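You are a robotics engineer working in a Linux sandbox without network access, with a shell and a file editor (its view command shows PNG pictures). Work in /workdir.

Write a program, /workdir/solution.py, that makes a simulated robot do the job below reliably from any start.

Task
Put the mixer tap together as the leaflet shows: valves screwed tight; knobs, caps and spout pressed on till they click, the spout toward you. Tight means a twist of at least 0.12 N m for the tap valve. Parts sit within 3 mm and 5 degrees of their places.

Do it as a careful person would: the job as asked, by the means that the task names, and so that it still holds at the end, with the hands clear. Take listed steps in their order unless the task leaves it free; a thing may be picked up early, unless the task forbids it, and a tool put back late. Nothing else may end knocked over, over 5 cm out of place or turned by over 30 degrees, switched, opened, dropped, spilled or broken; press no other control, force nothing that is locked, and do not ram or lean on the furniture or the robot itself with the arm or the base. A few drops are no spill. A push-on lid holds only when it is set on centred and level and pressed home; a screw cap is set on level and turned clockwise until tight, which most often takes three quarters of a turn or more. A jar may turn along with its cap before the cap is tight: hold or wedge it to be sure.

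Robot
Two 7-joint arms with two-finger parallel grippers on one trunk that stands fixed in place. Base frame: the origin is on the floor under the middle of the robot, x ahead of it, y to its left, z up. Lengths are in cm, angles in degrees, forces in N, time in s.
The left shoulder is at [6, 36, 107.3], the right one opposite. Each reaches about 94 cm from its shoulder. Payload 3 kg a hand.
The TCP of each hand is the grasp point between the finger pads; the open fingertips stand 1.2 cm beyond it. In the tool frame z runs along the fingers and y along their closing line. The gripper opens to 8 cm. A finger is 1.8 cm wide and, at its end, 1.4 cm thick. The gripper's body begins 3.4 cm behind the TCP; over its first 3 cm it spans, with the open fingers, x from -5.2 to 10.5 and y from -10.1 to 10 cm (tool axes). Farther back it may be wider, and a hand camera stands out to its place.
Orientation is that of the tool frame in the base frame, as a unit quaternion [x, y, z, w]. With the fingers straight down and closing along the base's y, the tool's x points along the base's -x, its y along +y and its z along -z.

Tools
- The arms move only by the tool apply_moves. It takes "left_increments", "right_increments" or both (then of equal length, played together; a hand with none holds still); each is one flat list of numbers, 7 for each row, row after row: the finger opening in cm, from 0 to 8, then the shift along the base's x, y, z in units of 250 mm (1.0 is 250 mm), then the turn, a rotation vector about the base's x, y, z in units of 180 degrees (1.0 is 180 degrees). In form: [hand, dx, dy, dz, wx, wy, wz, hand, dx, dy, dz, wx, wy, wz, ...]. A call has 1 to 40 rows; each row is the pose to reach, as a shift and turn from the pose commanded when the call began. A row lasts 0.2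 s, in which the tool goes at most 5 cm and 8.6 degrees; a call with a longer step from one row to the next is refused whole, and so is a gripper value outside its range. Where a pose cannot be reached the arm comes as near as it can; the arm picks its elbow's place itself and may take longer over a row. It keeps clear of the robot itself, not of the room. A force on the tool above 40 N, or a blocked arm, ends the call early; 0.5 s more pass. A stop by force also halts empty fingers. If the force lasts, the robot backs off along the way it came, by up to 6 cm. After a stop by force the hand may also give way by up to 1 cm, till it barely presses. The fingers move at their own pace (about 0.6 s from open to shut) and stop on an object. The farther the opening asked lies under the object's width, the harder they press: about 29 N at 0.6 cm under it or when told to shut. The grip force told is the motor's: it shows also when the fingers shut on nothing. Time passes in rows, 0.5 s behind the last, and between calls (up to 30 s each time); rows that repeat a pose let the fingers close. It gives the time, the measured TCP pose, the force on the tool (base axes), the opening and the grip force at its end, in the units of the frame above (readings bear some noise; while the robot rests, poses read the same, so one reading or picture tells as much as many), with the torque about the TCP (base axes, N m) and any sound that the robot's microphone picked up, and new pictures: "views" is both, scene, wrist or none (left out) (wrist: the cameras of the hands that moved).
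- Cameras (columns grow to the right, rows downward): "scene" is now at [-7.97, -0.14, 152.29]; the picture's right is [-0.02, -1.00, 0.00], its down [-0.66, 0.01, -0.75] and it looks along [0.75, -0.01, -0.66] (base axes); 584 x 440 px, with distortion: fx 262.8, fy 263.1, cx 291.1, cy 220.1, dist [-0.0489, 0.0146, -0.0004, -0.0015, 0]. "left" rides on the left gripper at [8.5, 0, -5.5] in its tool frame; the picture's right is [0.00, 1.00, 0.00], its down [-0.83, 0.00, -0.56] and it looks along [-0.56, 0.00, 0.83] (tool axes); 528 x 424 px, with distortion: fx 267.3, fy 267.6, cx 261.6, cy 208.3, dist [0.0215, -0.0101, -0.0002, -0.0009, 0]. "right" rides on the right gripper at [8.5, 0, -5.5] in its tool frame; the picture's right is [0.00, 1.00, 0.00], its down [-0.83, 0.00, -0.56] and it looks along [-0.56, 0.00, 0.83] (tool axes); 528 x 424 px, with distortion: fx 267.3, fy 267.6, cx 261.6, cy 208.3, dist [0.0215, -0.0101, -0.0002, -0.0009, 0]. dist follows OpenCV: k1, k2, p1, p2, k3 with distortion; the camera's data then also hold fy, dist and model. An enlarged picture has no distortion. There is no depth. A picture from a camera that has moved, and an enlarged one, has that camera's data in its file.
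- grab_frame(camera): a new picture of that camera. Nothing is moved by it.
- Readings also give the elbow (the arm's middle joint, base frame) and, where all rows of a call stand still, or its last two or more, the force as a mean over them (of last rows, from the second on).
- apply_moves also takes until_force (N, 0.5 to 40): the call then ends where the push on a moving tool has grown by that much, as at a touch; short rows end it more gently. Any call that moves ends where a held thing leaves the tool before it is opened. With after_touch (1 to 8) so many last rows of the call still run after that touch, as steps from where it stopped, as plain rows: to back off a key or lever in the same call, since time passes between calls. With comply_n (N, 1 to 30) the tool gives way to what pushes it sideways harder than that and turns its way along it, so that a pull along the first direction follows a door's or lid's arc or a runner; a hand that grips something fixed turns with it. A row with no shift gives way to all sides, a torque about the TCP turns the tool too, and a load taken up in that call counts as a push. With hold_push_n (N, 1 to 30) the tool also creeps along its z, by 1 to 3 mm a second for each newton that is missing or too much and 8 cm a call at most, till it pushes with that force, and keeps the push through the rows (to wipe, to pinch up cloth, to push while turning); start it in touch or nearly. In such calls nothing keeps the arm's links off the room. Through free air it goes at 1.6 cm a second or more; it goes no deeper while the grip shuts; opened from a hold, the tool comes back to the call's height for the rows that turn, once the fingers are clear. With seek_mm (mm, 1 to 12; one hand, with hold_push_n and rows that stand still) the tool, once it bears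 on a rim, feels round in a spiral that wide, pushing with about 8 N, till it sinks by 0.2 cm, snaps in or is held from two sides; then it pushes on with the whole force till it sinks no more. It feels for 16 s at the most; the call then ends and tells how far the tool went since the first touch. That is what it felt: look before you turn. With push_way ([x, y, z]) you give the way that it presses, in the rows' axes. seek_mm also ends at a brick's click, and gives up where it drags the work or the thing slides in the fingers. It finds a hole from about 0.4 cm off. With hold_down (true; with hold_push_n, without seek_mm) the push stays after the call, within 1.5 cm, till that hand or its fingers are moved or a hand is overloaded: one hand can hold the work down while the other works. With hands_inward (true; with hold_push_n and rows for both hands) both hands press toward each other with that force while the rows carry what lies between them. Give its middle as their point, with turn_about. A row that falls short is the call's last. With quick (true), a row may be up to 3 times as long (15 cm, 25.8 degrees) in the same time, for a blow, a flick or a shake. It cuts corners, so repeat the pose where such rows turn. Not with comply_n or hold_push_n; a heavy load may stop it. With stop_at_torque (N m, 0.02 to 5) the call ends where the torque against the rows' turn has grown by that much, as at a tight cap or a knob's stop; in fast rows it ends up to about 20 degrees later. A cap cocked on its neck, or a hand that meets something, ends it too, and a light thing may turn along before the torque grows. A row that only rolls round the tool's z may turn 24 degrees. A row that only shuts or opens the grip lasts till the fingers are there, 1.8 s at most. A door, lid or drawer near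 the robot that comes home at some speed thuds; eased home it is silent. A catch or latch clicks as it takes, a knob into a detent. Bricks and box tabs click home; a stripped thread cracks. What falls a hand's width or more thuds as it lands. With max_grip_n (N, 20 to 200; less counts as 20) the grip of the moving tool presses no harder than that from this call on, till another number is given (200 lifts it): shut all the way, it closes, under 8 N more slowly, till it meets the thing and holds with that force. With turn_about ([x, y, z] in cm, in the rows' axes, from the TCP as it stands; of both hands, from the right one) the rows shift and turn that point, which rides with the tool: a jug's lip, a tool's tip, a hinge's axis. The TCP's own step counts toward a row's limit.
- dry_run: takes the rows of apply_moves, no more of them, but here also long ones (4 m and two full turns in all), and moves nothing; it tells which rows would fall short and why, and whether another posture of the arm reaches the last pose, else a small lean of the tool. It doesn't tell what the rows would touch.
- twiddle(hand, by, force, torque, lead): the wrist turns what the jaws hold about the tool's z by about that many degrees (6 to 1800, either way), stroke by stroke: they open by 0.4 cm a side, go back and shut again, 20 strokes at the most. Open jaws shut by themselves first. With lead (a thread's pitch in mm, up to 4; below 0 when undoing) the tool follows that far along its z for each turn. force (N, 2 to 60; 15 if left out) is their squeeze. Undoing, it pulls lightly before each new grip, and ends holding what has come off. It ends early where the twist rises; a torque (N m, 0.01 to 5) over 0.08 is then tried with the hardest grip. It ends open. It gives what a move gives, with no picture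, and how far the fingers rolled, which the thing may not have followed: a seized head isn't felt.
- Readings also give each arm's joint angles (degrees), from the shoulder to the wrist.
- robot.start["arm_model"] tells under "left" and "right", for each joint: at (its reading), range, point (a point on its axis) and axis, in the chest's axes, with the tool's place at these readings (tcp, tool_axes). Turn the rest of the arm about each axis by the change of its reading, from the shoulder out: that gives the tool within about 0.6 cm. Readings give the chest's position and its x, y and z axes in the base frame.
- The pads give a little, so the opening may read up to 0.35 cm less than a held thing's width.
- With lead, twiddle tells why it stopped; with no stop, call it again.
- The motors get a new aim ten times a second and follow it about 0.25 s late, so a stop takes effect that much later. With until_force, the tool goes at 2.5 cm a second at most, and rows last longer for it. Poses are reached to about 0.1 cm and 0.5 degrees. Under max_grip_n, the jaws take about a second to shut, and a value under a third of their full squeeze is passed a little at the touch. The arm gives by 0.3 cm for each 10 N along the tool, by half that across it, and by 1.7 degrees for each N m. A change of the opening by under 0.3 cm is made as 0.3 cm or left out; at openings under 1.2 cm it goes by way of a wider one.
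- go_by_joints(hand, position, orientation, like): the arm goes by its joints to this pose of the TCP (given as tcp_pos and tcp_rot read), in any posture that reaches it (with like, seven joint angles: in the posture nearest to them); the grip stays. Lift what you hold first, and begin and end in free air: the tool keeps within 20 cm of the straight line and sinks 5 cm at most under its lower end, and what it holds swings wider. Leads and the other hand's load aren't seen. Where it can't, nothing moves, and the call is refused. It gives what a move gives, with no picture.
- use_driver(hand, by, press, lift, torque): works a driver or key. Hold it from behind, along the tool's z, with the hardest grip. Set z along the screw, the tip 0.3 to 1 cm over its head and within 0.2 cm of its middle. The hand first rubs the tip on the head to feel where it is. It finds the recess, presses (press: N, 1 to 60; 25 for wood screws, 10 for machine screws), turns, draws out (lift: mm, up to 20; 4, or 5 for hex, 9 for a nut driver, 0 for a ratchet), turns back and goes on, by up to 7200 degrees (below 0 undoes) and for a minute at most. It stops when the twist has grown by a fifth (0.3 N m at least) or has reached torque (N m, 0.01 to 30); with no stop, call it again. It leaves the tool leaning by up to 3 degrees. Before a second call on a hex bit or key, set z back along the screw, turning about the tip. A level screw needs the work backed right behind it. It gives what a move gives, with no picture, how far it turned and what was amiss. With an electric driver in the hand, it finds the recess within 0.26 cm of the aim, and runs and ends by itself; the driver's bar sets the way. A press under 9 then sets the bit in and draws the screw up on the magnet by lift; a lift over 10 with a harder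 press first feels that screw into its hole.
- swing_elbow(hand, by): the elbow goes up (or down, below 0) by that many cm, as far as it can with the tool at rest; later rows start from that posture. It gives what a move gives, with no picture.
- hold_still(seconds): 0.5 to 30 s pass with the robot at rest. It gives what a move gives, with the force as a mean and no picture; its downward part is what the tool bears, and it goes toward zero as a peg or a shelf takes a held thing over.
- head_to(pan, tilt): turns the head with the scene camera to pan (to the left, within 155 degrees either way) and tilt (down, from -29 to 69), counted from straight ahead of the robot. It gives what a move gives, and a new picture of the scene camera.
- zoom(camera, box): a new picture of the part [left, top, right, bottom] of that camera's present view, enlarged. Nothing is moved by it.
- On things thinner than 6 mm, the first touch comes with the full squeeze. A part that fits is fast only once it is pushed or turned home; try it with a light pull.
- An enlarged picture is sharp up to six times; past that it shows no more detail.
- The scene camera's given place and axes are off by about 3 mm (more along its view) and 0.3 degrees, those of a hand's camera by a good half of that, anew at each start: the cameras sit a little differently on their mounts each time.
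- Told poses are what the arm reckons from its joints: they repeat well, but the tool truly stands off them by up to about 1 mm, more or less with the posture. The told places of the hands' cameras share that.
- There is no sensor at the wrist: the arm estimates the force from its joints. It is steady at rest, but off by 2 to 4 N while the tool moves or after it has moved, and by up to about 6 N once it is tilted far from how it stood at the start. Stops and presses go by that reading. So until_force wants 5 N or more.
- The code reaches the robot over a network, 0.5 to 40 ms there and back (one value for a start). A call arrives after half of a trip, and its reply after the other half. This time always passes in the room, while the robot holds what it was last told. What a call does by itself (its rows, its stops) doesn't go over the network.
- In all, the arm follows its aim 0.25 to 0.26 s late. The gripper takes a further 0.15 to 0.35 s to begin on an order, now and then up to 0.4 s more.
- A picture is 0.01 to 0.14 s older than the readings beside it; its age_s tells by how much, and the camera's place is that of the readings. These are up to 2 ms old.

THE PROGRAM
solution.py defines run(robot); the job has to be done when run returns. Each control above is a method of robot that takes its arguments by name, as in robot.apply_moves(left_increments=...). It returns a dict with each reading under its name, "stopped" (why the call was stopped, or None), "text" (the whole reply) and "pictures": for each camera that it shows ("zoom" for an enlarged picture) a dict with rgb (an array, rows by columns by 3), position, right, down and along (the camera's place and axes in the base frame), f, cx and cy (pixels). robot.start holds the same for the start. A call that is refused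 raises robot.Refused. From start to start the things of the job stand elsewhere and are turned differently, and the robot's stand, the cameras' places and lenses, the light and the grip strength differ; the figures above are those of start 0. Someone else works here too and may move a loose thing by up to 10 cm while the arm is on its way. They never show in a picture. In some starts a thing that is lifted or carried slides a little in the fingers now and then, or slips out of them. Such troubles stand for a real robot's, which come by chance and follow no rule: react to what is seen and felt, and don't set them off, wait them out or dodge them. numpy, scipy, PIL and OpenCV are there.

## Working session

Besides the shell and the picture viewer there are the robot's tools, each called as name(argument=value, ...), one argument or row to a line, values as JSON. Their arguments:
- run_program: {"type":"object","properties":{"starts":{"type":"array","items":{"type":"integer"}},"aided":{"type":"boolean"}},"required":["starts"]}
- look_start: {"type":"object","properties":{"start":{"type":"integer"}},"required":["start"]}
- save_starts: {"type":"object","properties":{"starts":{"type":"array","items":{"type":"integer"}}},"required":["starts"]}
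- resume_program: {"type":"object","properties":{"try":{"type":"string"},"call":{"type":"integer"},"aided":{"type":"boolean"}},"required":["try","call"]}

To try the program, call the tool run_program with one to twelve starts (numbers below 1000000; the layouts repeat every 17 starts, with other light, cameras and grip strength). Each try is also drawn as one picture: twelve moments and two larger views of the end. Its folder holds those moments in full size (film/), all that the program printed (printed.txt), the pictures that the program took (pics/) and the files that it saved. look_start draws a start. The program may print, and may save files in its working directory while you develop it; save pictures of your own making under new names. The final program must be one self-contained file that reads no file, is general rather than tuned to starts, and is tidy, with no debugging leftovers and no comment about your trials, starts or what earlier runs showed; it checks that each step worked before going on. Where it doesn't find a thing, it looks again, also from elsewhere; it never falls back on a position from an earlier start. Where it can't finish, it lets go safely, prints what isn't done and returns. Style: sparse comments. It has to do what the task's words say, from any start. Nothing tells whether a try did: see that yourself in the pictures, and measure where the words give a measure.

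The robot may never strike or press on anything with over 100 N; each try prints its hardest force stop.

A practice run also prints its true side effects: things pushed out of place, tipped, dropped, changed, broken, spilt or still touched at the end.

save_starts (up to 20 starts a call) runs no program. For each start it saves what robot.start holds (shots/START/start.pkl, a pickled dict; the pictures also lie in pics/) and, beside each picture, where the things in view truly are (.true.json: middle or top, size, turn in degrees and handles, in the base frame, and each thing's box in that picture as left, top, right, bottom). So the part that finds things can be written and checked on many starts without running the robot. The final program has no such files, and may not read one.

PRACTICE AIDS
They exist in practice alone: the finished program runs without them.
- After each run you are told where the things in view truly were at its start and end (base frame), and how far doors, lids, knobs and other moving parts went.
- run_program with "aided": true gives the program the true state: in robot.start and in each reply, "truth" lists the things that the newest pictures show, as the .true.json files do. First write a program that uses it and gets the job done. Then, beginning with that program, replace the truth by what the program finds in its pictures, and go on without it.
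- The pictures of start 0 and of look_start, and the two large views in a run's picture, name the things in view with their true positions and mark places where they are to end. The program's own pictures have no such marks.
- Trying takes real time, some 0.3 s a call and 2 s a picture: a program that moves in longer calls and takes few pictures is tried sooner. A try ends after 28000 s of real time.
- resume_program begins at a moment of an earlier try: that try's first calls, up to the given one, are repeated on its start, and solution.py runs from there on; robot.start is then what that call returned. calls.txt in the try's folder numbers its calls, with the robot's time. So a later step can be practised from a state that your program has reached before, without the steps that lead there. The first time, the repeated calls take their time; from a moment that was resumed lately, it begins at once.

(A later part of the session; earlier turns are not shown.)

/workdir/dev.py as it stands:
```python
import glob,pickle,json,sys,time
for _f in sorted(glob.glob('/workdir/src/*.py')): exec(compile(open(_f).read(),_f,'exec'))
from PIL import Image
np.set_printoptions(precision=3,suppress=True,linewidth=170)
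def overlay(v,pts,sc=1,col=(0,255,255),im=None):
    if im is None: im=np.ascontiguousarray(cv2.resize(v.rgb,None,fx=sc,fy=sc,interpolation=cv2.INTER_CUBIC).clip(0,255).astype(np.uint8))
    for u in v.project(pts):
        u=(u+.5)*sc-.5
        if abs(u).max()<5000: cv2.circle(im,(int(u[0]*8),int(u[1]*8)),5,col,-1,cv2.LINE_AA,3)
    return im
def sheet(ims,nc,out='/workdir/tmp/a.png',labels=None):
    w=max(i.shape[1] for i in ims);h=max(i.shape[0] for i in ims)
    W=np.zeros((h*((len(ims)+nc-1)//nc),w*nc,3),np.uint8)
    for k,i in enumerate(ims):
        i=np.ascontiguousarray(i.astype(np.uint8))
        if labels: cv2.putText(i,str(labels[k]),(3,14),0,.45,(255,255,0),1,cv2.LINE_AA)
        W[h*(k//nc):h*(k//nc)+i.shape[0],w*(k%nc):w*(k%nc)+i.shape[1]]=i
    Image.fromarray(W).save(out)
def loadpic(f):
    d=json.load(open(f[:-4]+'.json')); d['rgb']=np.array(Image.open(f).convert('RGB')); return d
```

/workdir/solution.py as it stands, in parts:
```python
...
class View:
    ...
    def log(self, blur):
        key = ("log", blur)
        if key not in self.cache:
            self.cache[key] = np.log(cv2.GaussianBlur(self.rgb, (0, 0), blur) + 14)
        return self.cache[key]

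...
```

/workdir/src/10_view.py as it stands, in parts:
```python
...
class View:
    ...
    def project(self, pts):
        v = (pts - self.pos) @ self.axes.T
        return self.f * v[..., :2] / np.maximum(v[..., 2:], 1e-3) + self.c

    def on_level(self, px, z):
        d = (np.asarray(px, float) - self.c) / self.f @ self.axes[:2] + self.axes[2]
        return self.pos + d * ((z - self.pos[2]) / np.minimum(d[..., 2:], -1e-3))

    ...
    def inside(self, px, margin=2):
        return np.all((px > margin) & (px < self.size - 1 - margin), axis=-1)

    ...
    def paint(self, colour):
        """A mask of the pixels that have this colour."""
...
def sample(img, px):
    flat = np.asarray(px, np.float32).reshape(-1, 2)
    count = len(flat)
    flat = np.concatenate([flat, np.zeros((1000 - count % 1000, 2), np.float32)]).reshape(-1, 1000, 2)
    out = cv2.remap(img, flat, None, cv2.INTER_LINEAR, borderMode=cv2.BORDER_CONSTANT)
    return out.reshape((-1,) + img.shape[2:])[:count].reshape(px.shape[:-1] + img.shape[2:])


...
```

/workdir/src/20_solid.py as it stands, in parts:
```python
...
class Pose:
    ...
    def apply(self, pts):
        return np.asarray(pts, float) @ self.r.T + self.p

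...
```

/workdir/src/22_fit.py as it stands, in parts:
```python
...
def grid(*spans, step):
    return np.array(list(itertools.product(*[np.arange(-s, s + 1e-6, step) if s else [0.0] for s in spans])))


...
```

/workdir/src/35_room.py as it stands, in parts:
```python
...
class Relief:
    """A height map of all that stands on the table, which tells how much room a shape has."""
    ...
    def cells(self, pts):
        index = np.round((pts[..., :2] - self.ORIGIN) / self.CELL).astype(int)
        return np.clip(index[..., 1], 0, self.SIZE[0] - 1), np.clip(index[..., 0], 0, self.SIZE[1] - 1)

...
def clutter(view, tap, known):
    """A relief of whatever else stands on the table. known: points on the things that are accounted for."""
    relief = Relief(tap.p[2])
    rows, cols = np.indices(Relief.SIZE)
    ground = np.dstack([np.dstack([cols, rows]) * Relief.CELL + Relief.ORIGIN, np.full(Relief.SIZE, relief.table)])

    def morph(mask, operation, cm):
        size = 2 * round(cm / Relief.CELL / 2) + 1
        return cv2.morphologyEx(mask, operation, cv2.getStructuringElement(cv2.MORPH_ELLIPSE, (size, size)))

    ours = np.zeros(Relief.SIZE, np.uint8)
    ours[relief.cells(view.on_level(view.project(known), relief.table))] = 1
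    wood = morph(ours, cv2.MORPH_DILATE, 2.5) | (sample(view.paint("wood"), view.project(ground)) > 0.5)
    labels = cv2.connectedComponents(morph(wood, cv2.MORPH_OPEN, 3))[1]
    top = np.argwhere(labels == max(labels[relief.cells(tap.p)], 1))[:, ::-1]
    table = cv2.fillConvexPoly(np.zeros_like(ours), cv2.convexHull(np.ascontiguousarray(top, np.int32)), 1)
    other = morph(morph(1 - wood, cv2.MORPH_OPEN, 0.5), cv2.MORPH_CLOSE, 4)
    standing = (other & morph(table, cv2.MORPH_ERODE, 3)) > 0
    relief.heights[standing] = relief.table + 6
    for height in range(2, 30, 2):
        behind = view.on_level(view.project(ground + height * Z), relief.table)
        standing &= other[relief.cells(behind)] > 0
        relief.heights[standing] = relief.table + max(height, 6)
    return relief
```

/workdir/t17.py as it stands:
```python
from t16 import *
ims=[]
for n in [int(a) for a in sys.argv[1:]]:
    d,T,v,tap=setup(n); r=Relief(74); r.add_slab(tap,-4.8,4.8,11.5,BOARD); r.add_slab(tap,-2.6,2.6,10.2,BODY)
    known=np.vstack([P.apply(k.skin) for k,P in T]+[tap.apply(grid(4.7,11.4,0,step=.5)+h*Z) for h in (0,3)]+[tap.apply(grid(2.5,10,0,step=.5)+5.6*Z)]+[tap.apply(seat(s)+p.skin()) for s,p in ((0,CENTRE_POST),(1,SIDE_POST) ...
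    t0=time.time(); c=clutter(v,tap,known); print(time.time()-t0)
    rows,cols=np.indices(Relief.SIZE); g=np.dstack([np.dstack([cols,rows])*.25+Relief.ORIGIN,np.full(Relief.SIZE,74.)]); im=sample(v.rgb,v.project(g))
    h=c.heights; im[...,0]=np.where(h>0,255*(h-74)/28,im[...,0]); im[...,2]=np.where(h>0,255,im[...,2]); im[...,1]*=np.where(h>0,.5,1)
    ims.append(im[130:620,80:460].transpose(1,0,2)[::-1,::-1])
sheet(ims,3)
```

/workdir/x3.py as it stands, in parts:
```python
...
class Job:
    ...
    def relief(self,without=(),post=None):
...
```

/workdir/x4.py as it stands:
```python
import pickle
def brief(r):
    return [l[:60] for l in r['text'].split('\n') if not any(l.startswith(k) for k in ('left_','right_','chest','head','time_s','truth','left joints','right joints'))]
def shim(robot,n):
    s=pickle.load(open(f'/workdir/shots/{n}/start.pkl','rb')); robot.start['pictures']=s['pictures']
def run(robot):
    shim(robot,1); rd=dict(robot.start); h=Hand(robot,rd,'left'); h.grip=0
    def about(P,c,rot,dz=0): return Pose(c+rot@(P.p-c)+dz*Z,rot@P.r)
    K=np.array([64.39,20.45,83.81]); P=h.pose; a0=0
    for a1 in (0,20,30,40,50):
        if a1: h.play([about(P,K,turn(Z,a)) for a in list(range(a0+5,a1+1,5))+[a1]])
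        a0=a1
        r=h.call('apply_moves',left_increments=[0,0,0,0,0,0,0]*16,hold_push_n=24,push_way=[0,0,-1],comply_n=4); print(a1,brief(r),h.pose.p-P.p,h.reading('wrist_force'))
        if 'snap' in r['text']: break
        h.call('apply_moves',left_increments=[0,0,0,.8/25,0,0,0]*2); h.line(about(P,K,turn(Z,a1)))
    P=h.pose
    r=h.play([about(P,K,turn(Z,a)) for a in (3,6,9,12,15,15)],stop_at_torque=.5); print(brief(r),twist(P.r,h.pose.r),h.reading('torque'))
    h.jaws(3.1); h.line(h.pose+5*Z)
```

View /workdir/tmp/a.png

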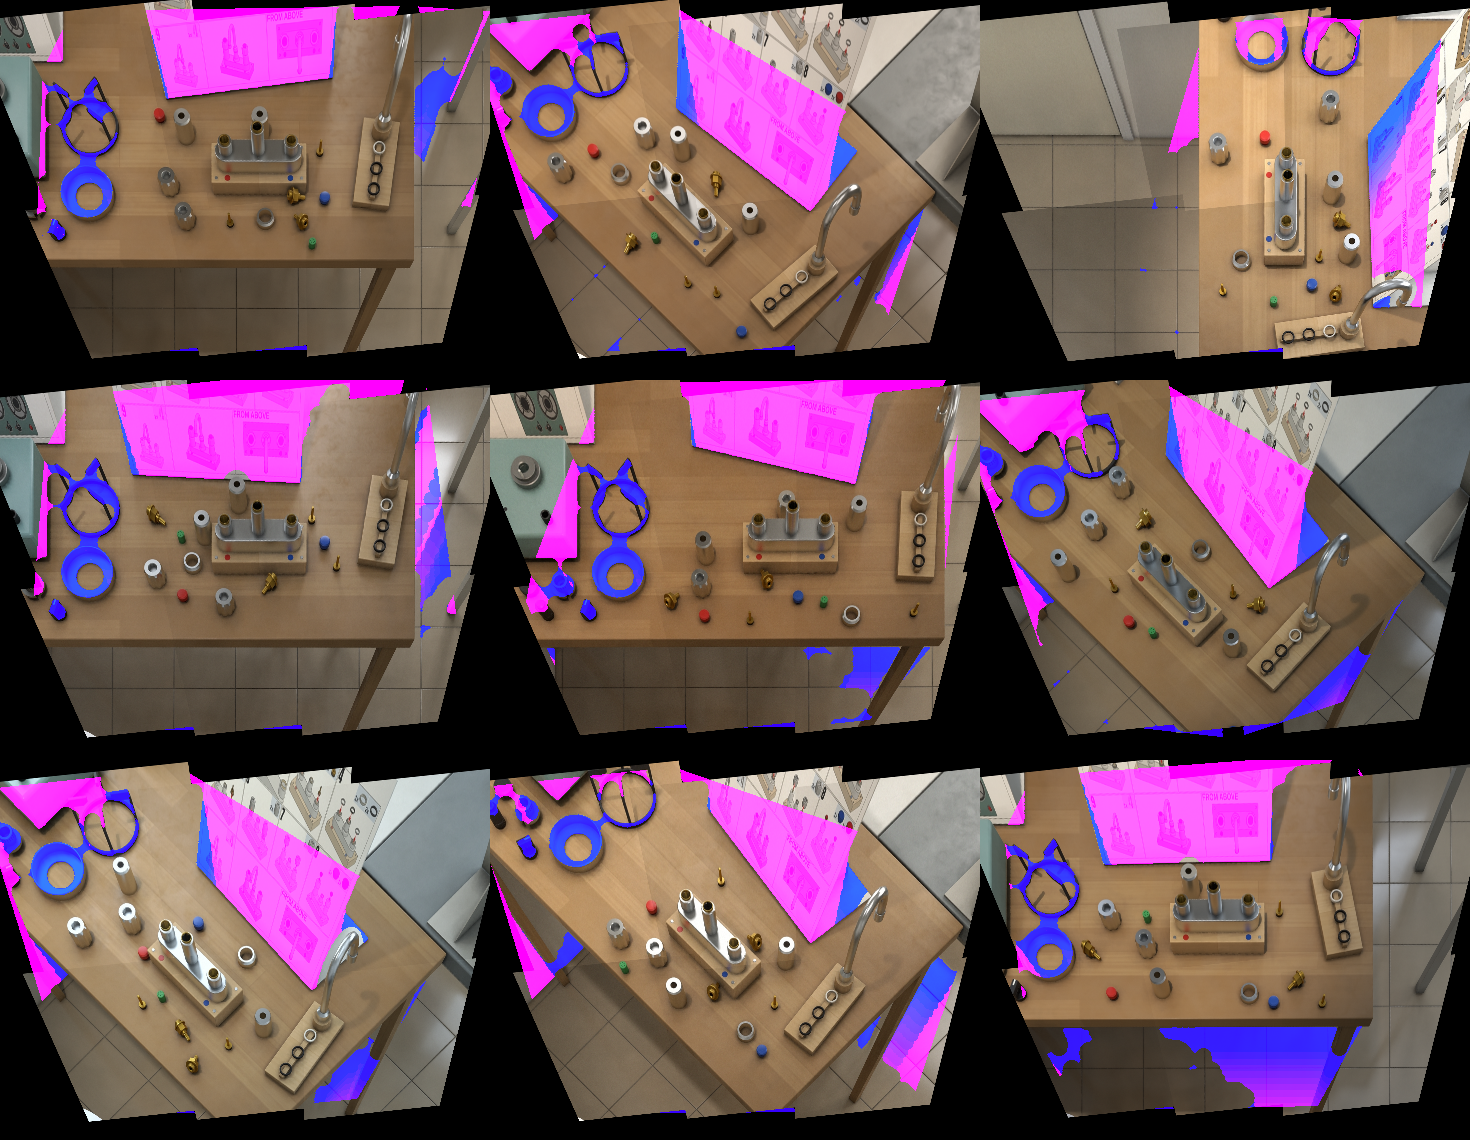

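```bash
cd /workdir && python - <<'E'
s=open('src/35_room.py').read()
a=s.index('    ours = np.zeros(Relief.SIZE'); 
s=s[:a]+'''    px = view.project(ground)
    colour = sample(view.log(2.0), px)
    warmth = colour[..., 0] - colour[..., 2]
    warm = warmth > 0.8 * np.median(warmth[relief.cells(tap.apply(grid(12, 25, 0, step=1)))])
    ours = np.zeros(Relief.SIZE, np.uint8)
    ours[relief.cells(view.on_level(view.project(known), relief.table))] = 1
    ours = morph(ours, cv2.MORPH_DILATE, 2.5)
    wood = ours | (sample(view.paint("wood"), px) > 0.5)
    labels = cv2.connectedComponents(morph(ours | (wood & warm), cv2.MORPH_OPEN, 6))[1]
    top = np.argwhere(labels == max(labels[relief.cells(tap.p)], 1))[:, ::-1]
    table = cv2.fillConvexPoly(np.zeros_like(ours), cv2.convexHull(np.ascontiguousarray(top, np.int32)), 1)
    other = morph(morph(1 - wood, cv2.MORPH_OPEN, 0.5), cv2.MORPH_CLOSE, 4)
    standing = other & morph(table, cv2.MORPH_ERODE, 3) & view.inside(px)
    for height in range(2, 30, 2):
        relief.heights[standing > 0] = relief.table + max(height, 6)
        standing &= other[relief.cells(view.on_level(view.project(ground + height * Z), relief.table))]
        if height % 4 == 0 and height > 6:
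            standing = morph(standing, cv2.MORPH_ERODE, 1)
    return relief
'''
open('src/35_room.py','w').write(s)
E
python t17.py 0 1 3 4 9 10 13 15 16 2 5 6 7 8 11 12 >/dev/null; python -c "
import cv2; im=cv2.imread('tmp/a.png'); h,w=380,490; T=[cv2.resize(im[i//3*h:(i//3+1)*h,i%3*w:(i%3+1)*w],None,fx=.75,fy=.75,interpolation=cv2.INTER_AREA) for i in range(16)]
import numpy as np; cv2.imwrite('tmp/a.png',np.vstack([np.hstack(T[i:i+4]) for i in range(0,16,4)]))"
```

```text
(no output)
```

View /workdir/tmp/a.png

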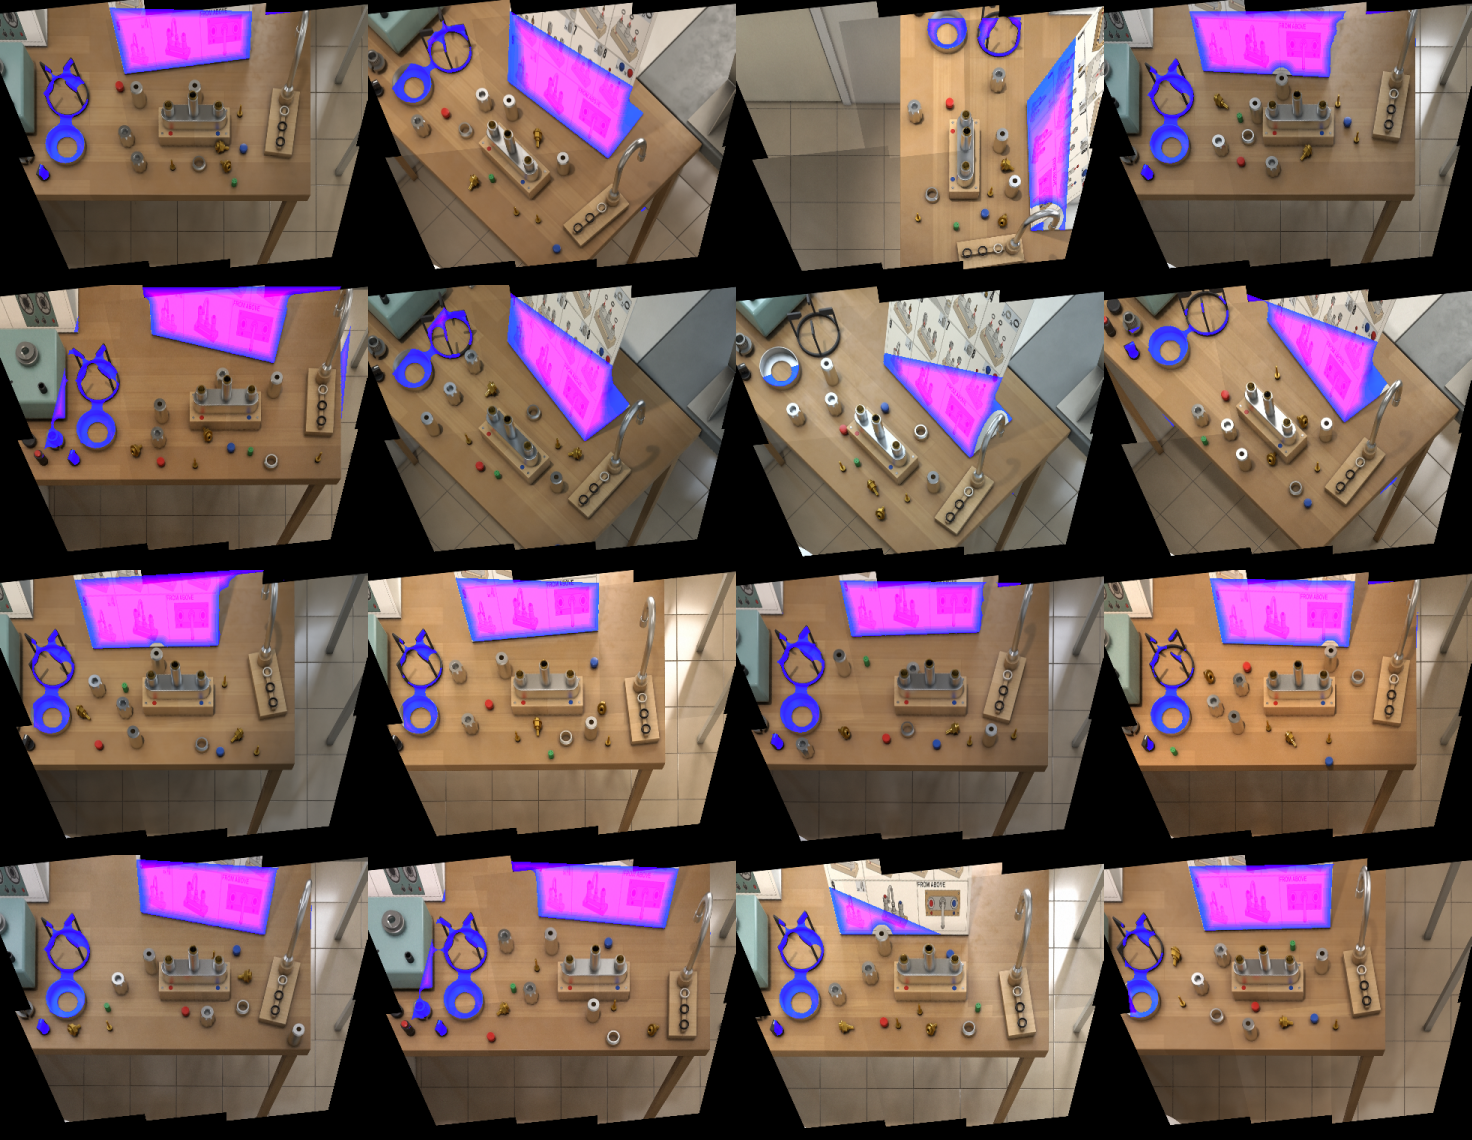

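```bash
cd /workdir && ls && wc -l src/*.py x3.py x4.py dev.py && cat build.sh
```

```text
__pycache__
build.sh
dev.py
geo.py
lib0.py
mont.py
ov.py
ov.txt
pics
runs
sh.py
shots
solution.py
src
start0
sv
t1.py
t10.py
t11.py
t12.py
t13.py
t14.py
t15.py
t16.py
t17.py
t2.py
t3.py
t4.py
t5.py
t6.py
t7.py
t8.py
t9.py
taps.pkl
tmp
x1.py
x2.py
x3.py
x4.py
   44 src/00_head.py
   17 src/05_dev.py
  153 src/10_view.py
  203 src/20_solid.py
   45 src/22_fit.py
   93 src/25_parts.py
  106 src/27_find.py
   84 src/30_arm.py
  118 src/35_room.py
  175 src/40_hand.py
   91 src/50_grips.py
  127 x3.py
   18 x4.py
   20 dev.py
 1294 total
#!/bin/bash
# build.sh [extra files]: solution.py = src + extra
cd /workdir; for f in src/*.py "$@"; do cat $f; echo; echo; done > solution.py; python -c "import ast;ast.parse(open('/workdir/solution.py').read())"
```

```bash
cd /workdir && cat src/00_head.py src/05_dev.py src/10_view.py src/20_solid.py
```

```text
"""Assembles the mixer tap as its leaflet shows. Lengths in cm, angles in degrees."""
import itertools

import cv2
import numpy as np
from scipy.spatial.transform import Rotation

X, Y, Z = np.eye(3)


def unit(v):
    return v / np.maximum(np.linalg.norm(v, axis=-1, keepdims=True), 1e-12)


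def norm(v):
    return float(np.linalg.norm(v))


def turn(axis, degrees):
    return cv2.Rodrigues(np.asarray(axis, float) * np.radians(degrees))[0]


def heading(degrees):
    return np.array([np.cos(np.radians(degrees)), np.sin(np.radians(degrees)), 0.0])


def bearing(v):
    return float(np.degrees(np.arctan2(v[1], v[0])))


def wrap(degrees):
    return (degrees + 180) % 360 - 180


def angle(a, b):
    return float(np.degrees(np.arccos(np.clip(unit(a) @ unit(b), -1, 1))))


def rotvec(matrix):
    return Rotation.from_matrix(matrix).as_rotvec(degrees=True)


def from_rotvec(degrees):
    return turn(degrees, 1)
import time as _time
np.set_printoptions(precision=3, suppress=True, linewidth=200)
_N = [0]
def note(*a, pics=()):
    _N[0] += 1
    print(_N[0], *[round(float(x), 3) if isinstance(x, (float, np.floating)) else x for x in a])
    ims = []
    for v, *sets in pics:
        im = np.ascontiguousarray(v.rgb.clip(0, 255).astype(np.uint8))
        for pts, col in zip(sets, ((0, 255, 255), (255, 0, 255), (0, 255, 0))):
            for u in v.project(pts):
                if abs(u).max() < 5000: cv2.circle(im, (int(u[0] * 8), int(u[1] * 8)), 4, col, -1, cv2.LINE_AA, 3)
        ims.append(cv2.copyMakeBorder(im[:425], 0, max(0, 425 - im.shape[0]), 0, 0, 0))
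    if ims:
        cv2.imwrite(f"n{_N[0]:03d}_{str(a[0]).replace(' ', '_')}.jpg", np.hstack(ims)[..., ::-1], [1, 88])
def drawn(views, shape, pose):
    return [(v, pose.apply(outline(v, shape, pose, 0.12)[0])) for v in views]
# ---------------------------------------------------------------- pictures

# Colours as the shift of log(red / green) and log(blue / green) from the table's wood.
PAINTS = {"wood": (0, 0), "grey": (-0.19, 0.26), "red": (0.6, 0.16), "blue": (-0.42, 0.72),
          "green": (-0.52, -0.14), "brass": (0.06, -0.4)}


class View:
    """An undistorted picture with its camera and cached edge and colour maps."""

    def __init__(self, pic):
        self.rgb = np.asarray(pic["rgb"], np.float32)
        self.pos = np.array(pic["position"], float)
        self.axes = np.array([pic["right"], pic["down"], pic["along"]], float)
        self.f = float(pic["f"])
        self.c = np.array([pic["cx"], pic["cy"]], float) - 0.5
        self.size = np.array(self.rgb.shape[1::-1])
        self.screens = []
        self.cache = {}

    def blocked(self, pts):
        """Which points lie behind one of the screens: (pose, shape) of things in the way."""
        hidden = np.zeros(len(pts), bool)
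        for pose, shape in self.screens:
            hidden |= shape.hides(pose.local(pts), pose.local(self.pos))
        return hidden

    def project(self, pts):
        v = (pts - self.pos) @ self.axes.T
        return self.f * v[..., :2] / np.maximum(v[..., 2:], 1e-3) + self.c

    def on_level(self, px, z):
        d = (np.asarray(px, float) - self.c) / self.f @ self.axes[:2] + self.axes[2]
        return self.pos + d * ((z - self.pos[2]) / np.minimum(d[..., 2:], -1e-3))

    def scale(self, point):
        return self.f / max((point - self.pos) @ self.axes[2], 1e-3)

    def inside(self, px, margin=2):
        return np.all((px > margin) & (px < self.size - 1 - margin), axis=-1)

    def log(self, blur):
        key = ("log", blur)
        if key not in self.cache:
            self.cache[key] = np.log(cv2.GaussianBlur(self.rgb, (0, 0), blur) + 14)
        return self.cache[key]

    def field(self, blur):
        """Edge direction as a doubled angle, with a strength that saturates at one."""
        key = ("field", blur)
        if key not in self.cache:
            img = self.log(blur)
            mean = img.mean(2, keepdims=True)
            img = mean + 2 * (img - mean)
            gx = cv2.Sobel(img, cv2.CV_32F, 1, 0, scale=blur / 8)
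            gy = cv2.Sobel(img, cv2.CV_32F, 0, 1, scale=blur / 8)
            xx, yy, xy = (gx * gx).sum(2), (gy * gy).sum(2), (gx * gy).sum(2)
            total = xx + yy + 1e-9
            ridge = np.sqrt(total)
            peak = cv2.dilate(ridge, np.ones((2 * int(round(1.5 * blur)) + 1,) * 2, np.uint8))
            gain = (ridge / peak) ** 2 / (total + 0.04 ** 2)
            self.cache[key] = np.dstack([(xx - yy) * gain, 2 * xy * gain])
        return self.cache[key]

    def paint(self, colour):
        """A mask of the pixels that have this colour."""
        if colour not in self.cache:
            img = self.log(1.0)
            tint, light = img[..., ::2] - img[..., 1:2], img.mean(2)
            woody = (np.abs(tint - [0.22, -0.31]) < [0.15, 0.17]).all(2)
            known = woody.mean() > 0.1
            tint = tint - (np.median(tint[woody], axis=0) if known else [0.22, -0.29])
            light = light - (np.median(light[woody]) if known else 4.8)
            nearest = np.argmin([((tint - p) ** 2).sum(2) for p in PAINTS.values()], axis=0)
            masks = {name: (nearest == i) & (self.rgb.max(2) > 0) for i, name in enumerate(PAINTS)}
            around = cv2.morphologyEx(light, cv2.MORPH_CLOSE, np.ones((41, 41), np.uint8))
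            masks["black"] = (nearest <= 1) & (light < around - 0.35) & (light < -0.25)
            masks["white"] = masks["grey"] & ~masks["black"]
            self.cache.update({name: mask.astype(np.float32) for name, mask in masks.items()})
        return self.cache[colour]

    def painted(self, colour, pts):
        """The share of the points that show this colour."""
        return sample(self.paint(colour), self.project(pts)).mean(-1)

    def normals(self, pts, tangents):
        d = self.project(pts + 0.01 * tangents) - self.project(pts)
        return unit(np.stack([-d[..., 1], d[..., 0]], -1))

    def support(self, pts, tangents, blur, shifts=np.zeros((1, 3))):
        """How well the picture shows an edge at each model point, from -1 to 1, for each shift."""
        n = self.normals(pts, tangents)
        e = sample(self.field(max(1, round(2 * blur) / 2)), self.project(pts + shifts[:, None]))
        return e[..., 0] * (n[..., 0] ** 2 - n[..., 1] ** 2) + e[..., 1] * 2 * n[..., 0] * n[..., 1]

    def snap(self, pts, tangents, reach):
        """The nearest strong edge across each model point: pixel, normal, weight."""
        px, n = self.project(pts), self.normals(pts, tangents)
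        t = np.arange(-reach - 1, reach + 1.01, 0.5)
        along = np.stack([-n[:, 1], n[:, 0]], -1)
        line = px[:, None] + t[:, None] * n[:, None]
        img = self.cache.setdefault("root", np.sqrt(cv2.GaussianBlur(self.rgb, (0, 0), 0.8) + 14))
        prof = sum(sample(img, line + k * along[:, None]) for k in (-1.5, 0, 1.5)) / 3
        g = np.linalg.norm(prof[:, 2:] - prof[:, :-2], axis=2)
        t = t[1:-1]
        peak = (g[:, 1:-1] >= g[:, 2:]) & (g[:, 1:-1] > g[:, :-2])
        k = np.argmax(g[:, 1:-1] * peak * np.exp(-(t[1:-1] / reach) ** 2), axis=1) + 1
        i = np.arange(len(px))
        a, b, c = g[i, k - 1], g[i, k], g[i, k + 1]
        offset = t[k] + 0.25 * np.clip((a - c) / np.minimum(a - 2 * b + c, -1e-9), -1, 1)
        weight = b ** 2 / (b ** 2 + 0.3 ** 2) * peak[i, k - 1] * self.inside(px, reach + 2)
        return px + offset[:, None] * n, n, weight


def panorama(tiles):
    """One picture from enlarged parts of the same view."""
    f = max(t["f"] for t in tiles)
    corners = np.array([(np.array([[0, 0], t["rgb"].shape[1::-1]]) - [t["cx"], t["cy"]]) * f / t["f"] for t in tiles])
    origin = np.floor(corners[:, 0].min(0))
    size = tuple(int(c) for c in corners[:, 1].max(0) - origin)
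    rgb = np.zeros(size[::-1] + (3,), np.uint8)
    for tile, corner in zip(tiles, corners):
        k = f / tile["f"]
        warp = np.column_stack([k * np.eye(2), corner[0] - origin + (k - 1) / 2])
        cv2.warpAffine(np.ascontiguousarray(tile["rgb"], np.uint8), warp, size, rgb, borderMode=cv2.BORDER_TRANSPARENT)
    return View(dict(tiles[0], rgb=rgb, f=f, cx=-origin[0], cy=-origin[1]))


def sample(img, px):
    flat = np.asarray(px, np.float32).reshape(-1, 2)
    count = len(flat)
    flat = np.concatenate([flat, np.zeros((1000 - count % 1000, 2), np.float32)]).reshape(-1, 1000, 2)
    out = cv2.remap(img, flat, None, cv2.INTER_LINEAR, borderMode=cv2.BORDER_CONSTANT)
    return out.reshape((-1,) + img.shape[2:])[:count].reshape(px.shape[:-1] + img.shape[2:])


def polish(items, x, slack, reach):
    """One robust least-squares step toward the edges. items: (view, x -> points and tangents)."""
    found = [view.snap(*model(x), reach) for view, model in items]
    weight = np.concatenate([f[2] for f in found])
    stiffness = np.maximum(np.asarray(slack, float), 1e-4) ** -2

    def misses(y):
        return np.concatenate([((view.project(model(y)[0]) - px) * n).sum(1)
                               for (view, model), (px, n, _) in zip(items, found)])

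    r = misses(x)
    jac = np.stack([(misses(x + 1e-3 * e) - r) / 1e-3 for e in np.eye(len(x))], 1)
    step = np.zeros(len(x))
    for _ in range(5):
        w = 0.1 * weight / (1 + ((r + jac @ step) / (0.35 * reach)) ** 2)
        step = -np.linalg.solve(jac.T @ (jac * w[:, None]) + np.diag(stiffness), jac.T @ (w * r) + x * stiffness)
    return x + step
# ---------------------------------------------------------------- shapes

def frame(axis):
    """A rotation whose third column is the given axis."""
    z = unit(np.asarray(axis, float))
    x = unit(np.cross(Y if abs(z[1]) < 0.9 else X, z))
    return np.column_stack([x, np.cross(z, x), z])


class Pose:
    """A place and an orientation; a @ b is b expressed outside of a."""

    def __init__(self, p, r=np.eye(3)):
        self.p, self.r = np.array(p, float), np.array(r, float)

    def __matmul__(self, other):
        return Pose(self.apply(other.p), self.r @ other.r)

    def __add__(self, shift):
        return Pose(self.p + shift, self.r)

    def apply(self, pts):
        return np.asarray(pts, float) @ self.r.T + self.p

    def local(self, pts):
        return (pts - self.p) @ self.r

    def inverse(self):
        return Pose(-self.p @ self.r, self.r.T)

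    @property
    def axis(self):
        return self.r[:, 2]


def about(pose, point, rot):
    """The pose turned about a point."""
    return Pose(point + rot @ (pose.p - point), rot @ pose.r)


def segment(a, b, spacing):
    a, b = np.array(a, float), np.array(b, float)
    count = max(2, int(norm(b - a) / spacing))
    return a + np.outer((np.arange(count) + 0.5) / count, b - a), np.tile(unit(b - a), (count, 1))


def joined(pieces):
    return tuple(np.concatenate(column) for column in zip(*pieces))


class Solid:
    """A turned shape from its closed (radius, height) profile; a third entry marks a soft corner."""
    CELL = 0.01

    def __init__(self, *profile):
        self.profile = np.array([p[:2] for p in profile], float)
        self.sharp = np.array([len(p) == 2 and p[0] > 0 for p in profile])
        self.radius, self.top = self.profile.max(0)
        self.foot = self.profile[:, 1].min()
        cells = np.round((self.profile - [0, self.foot]) / self.CELL).astype(np.int32) + [0, 4]
        mask = np.zeros(cells.max(0)[::-1] + 5, np.uint8)
        cv2.fillPoly(mask, [cells], 1)
        self.mask = cv2.erode(mask, np.ones((3, 3), np.uint8)).astype(bool)

    def contains(self, pts):
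        r = np.hypot(pts[..., 0], pts[..., 1]) / self.CELL + 0.5
        h = (pts[..., 2] - self.foot) / self.CELL + 4.5
        rows, cols = self.mask.shape
        return self.mask[np.clip(h, 0, rows - 1).astype(int), np.clip(r, 0, cols - 1).astype(int)]

    def hides(self, pts, eye):
        steps = np.concatenate([np.arange(0.03, 0.5, 0.03), np.arange(0.5, 7, 0.08)])
        return self.contains(pts[:, None] + steps[:, None] * unit(eye - pts)[:, None]).any(1)

    def lines(self, eye, spacing):
        """Creases and silhouettes as pieces of (points, tangents)."""
        pieces = []
        for i, (r, h) in enumerate(self.profile):
            if self.sharp[i]:
                a = np.linspace(0, 2 * np.pi, max(10, int(2 * np.pi * r / spacing)), endpoint=False)
                c, s = np.cos(a), np.sin(a)
                pieces.append((np.stack([r * c, r * s, h + 0 * a], 1), np.stack([-s, c, 0 * a], 1)))
            j = (i + 1) % len(self.profile)
            r2, h2 = self.profile[j]
            if h2 - h > 0.25 and r > 0 and (self.sharp[i] or self.sharp[j]):
                cos = (r + (r2 - r) / (h2 - h) * (eye[2] - h)) / max(np.hypot(*eye[:2]), 1e-6)
                for side in (-1, 1) if abs(cos) < 0.97 else ():
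                    out = heading(bearing(eye) + side * np.degrees(np.arccos(cos)))
                    pieces.append(segment(r * out + h * Z, r2 * out + h2 * Z, spacing))
        return pieces

    def edges(self, eye, spacing):
        """Edge points that show from the eye, with their tangents, in the shape's own axes."""
        pts, tangents = joined(self.lines(eye, spacing))
        shown = ~self.hides(pts, eye)
        return pts[shown], tangents[shown]

    def skin(self):
        """Points all over the surface."""
        ring = np.vstack([segment([*a, 0], [*b, 0], 0.25)[0]
                          for a, b in zip(self.profile, np.roll(self.profile, 1, 0))] +
                         [np.pad(self.profile, ((0, 0), (0, 1)))])
        return np.vstack([np.outer(ring[:, 0], heading(a)) + np.outer(ring[:, 1], Z) for a in range(0, 360, 10)])


class Nut(Solid):
    """A turned shape with a hexagonal stretch whose flats face along y."""

    def __init__(self, flats, low, high, *profile):
        super().__init__(*profile)
        self.flats, self.span = flats, (low, high)

    def contains(self, pts):
        across = np.abs(pts @ np.array([heading(a) for a in (30, 90, 150)]).T).max(-1)
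        between = (pts[..., 2] > self.span[0]) & (pts[..., 2] < self.span[1] - 0.01)
        return super().contains(pts) | (between & (across < self.flats / 2 - 0.01))

    def lines(self, eye, spacing):
        corners = [self.flats / np.sqrt(3) * heading(a) for a in range(0, 420, 60)]
        low, high = (h * Z for h in self.span)
        pieces = super().lines(eye, spacing)
        for a, b in zip(corners, corners[1:]):
            pieces += [segment(a + low, a + high, spacing), segment(a + high, b + high, spacing)]
        return pieces


class SwanNeck(Solid):
    """A turned foot with a tube that rises from it and arches over toward x."""

    def __init__(self, bore, rise, bend, outlet, *profile):
        super().__init__(*profile)
        self.tube, self.rise, self.bend = bore, rise, bend
        a = np.radians(np.arange(0, 181, 3))
        arch = (np.stack([bend - bend * np.cos(a), 0 * a, rise + bend * np.sin(a)], 1),
                np.stack([np.sin(a), 0 * a, np.cos(a)], 1))
        self.spine = joined([segment(self.top * Z, rise * Z, 0.25), arch,
                             segment([2 * bend, 0, rise], [2 * bend, 0, outlet], 0.25)])

    def lines(self, eye, spacing):
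        pts, tangents = self.spine
        side = self.tube * unit(np.cross(tangents, eye - pts))
        return super().lines(eye, spacing) + [(pts + side, tangents), (pts - side, tangents)]

    def hides(self, pts, eye):
        ray, to = unit(eye - pts), self.spine[0] - pts[:, None]
        along = np.maximum((to * ray[:, None]).sum(2), 0)
        gap = np.linalg.norm(to - along[..., None] * ray[:, None], axis=2).min(1)
        return super().hides(pts, eye) | (gap < 0.9 * self.tube)

    def skin(self):
        pts, tangents = self.spine
        return np.vstack([super().skin()] + [pts + 1.1 * self.tube * (c * Y + s * np.cross(tangents, Y))
                                             for c, s, _ in map(heading, range(0, 360, 20))])


class Squashed:
    """A soft shape pressed together along its y."""

    def __init__(self, shape, share):
        self.shape, self.scale = shape, np.array([1, share, 1])
        self.radius, self.top = shape.radius, shape.top

    def edges(self, eye, spacing):
        pts, tangents = self.shape.edges(eye / self.scale, spacing)
        return pts * self.scale, unit(tangents * self.scale)

    def hides(self, pts, eye):
        return self.shape.hides(pts / self.scale, eye / self.scale)


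class Blocks:
    """Boxes given by their low and high corners."""

    def __init__(self, boxes):
        self.boxes = np.array(boxes, float)

    def edges(self, eye, spacing):
        return np.zeros((0, 3)), np.zeros((0, 3))

    def hides(self, pts, eye):
        ray = (eye - pts)[:, None, None] + 1e-9
        crossings = np.sort((self.boxes - pts[:, None, None]) / ray, axis=2)
        enter, leave = crossings[:, :, 0].max(2), crossings[:, :, 1].min(2)
        return ((enter < leave) & (leave > 0) & (enter < 1)).any(1)


class Group:
    """Shapes fixed to each other, each with its offset."""

    def __init__(self, *members):
        self.members = [(np.array(offset, float), shape) for offset, shape in members]

    def edges(self, eye, spacing):
        pieces = []
        for offset, shape in self.members:
            pts, tangents = shape.edges(eye - offset, spacing)
            pieces.append((pts + offset, tangents))
        pts, tangents = joined(pieces)
        shown = ~self.hides(pts, eye)
        return pts[shown], tangents[shown]

    def hides(self, pts, eye):
        return np.any([shape.hides(pts - offset, eye - offset) for offset, shape in self.members], axis=0)
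```

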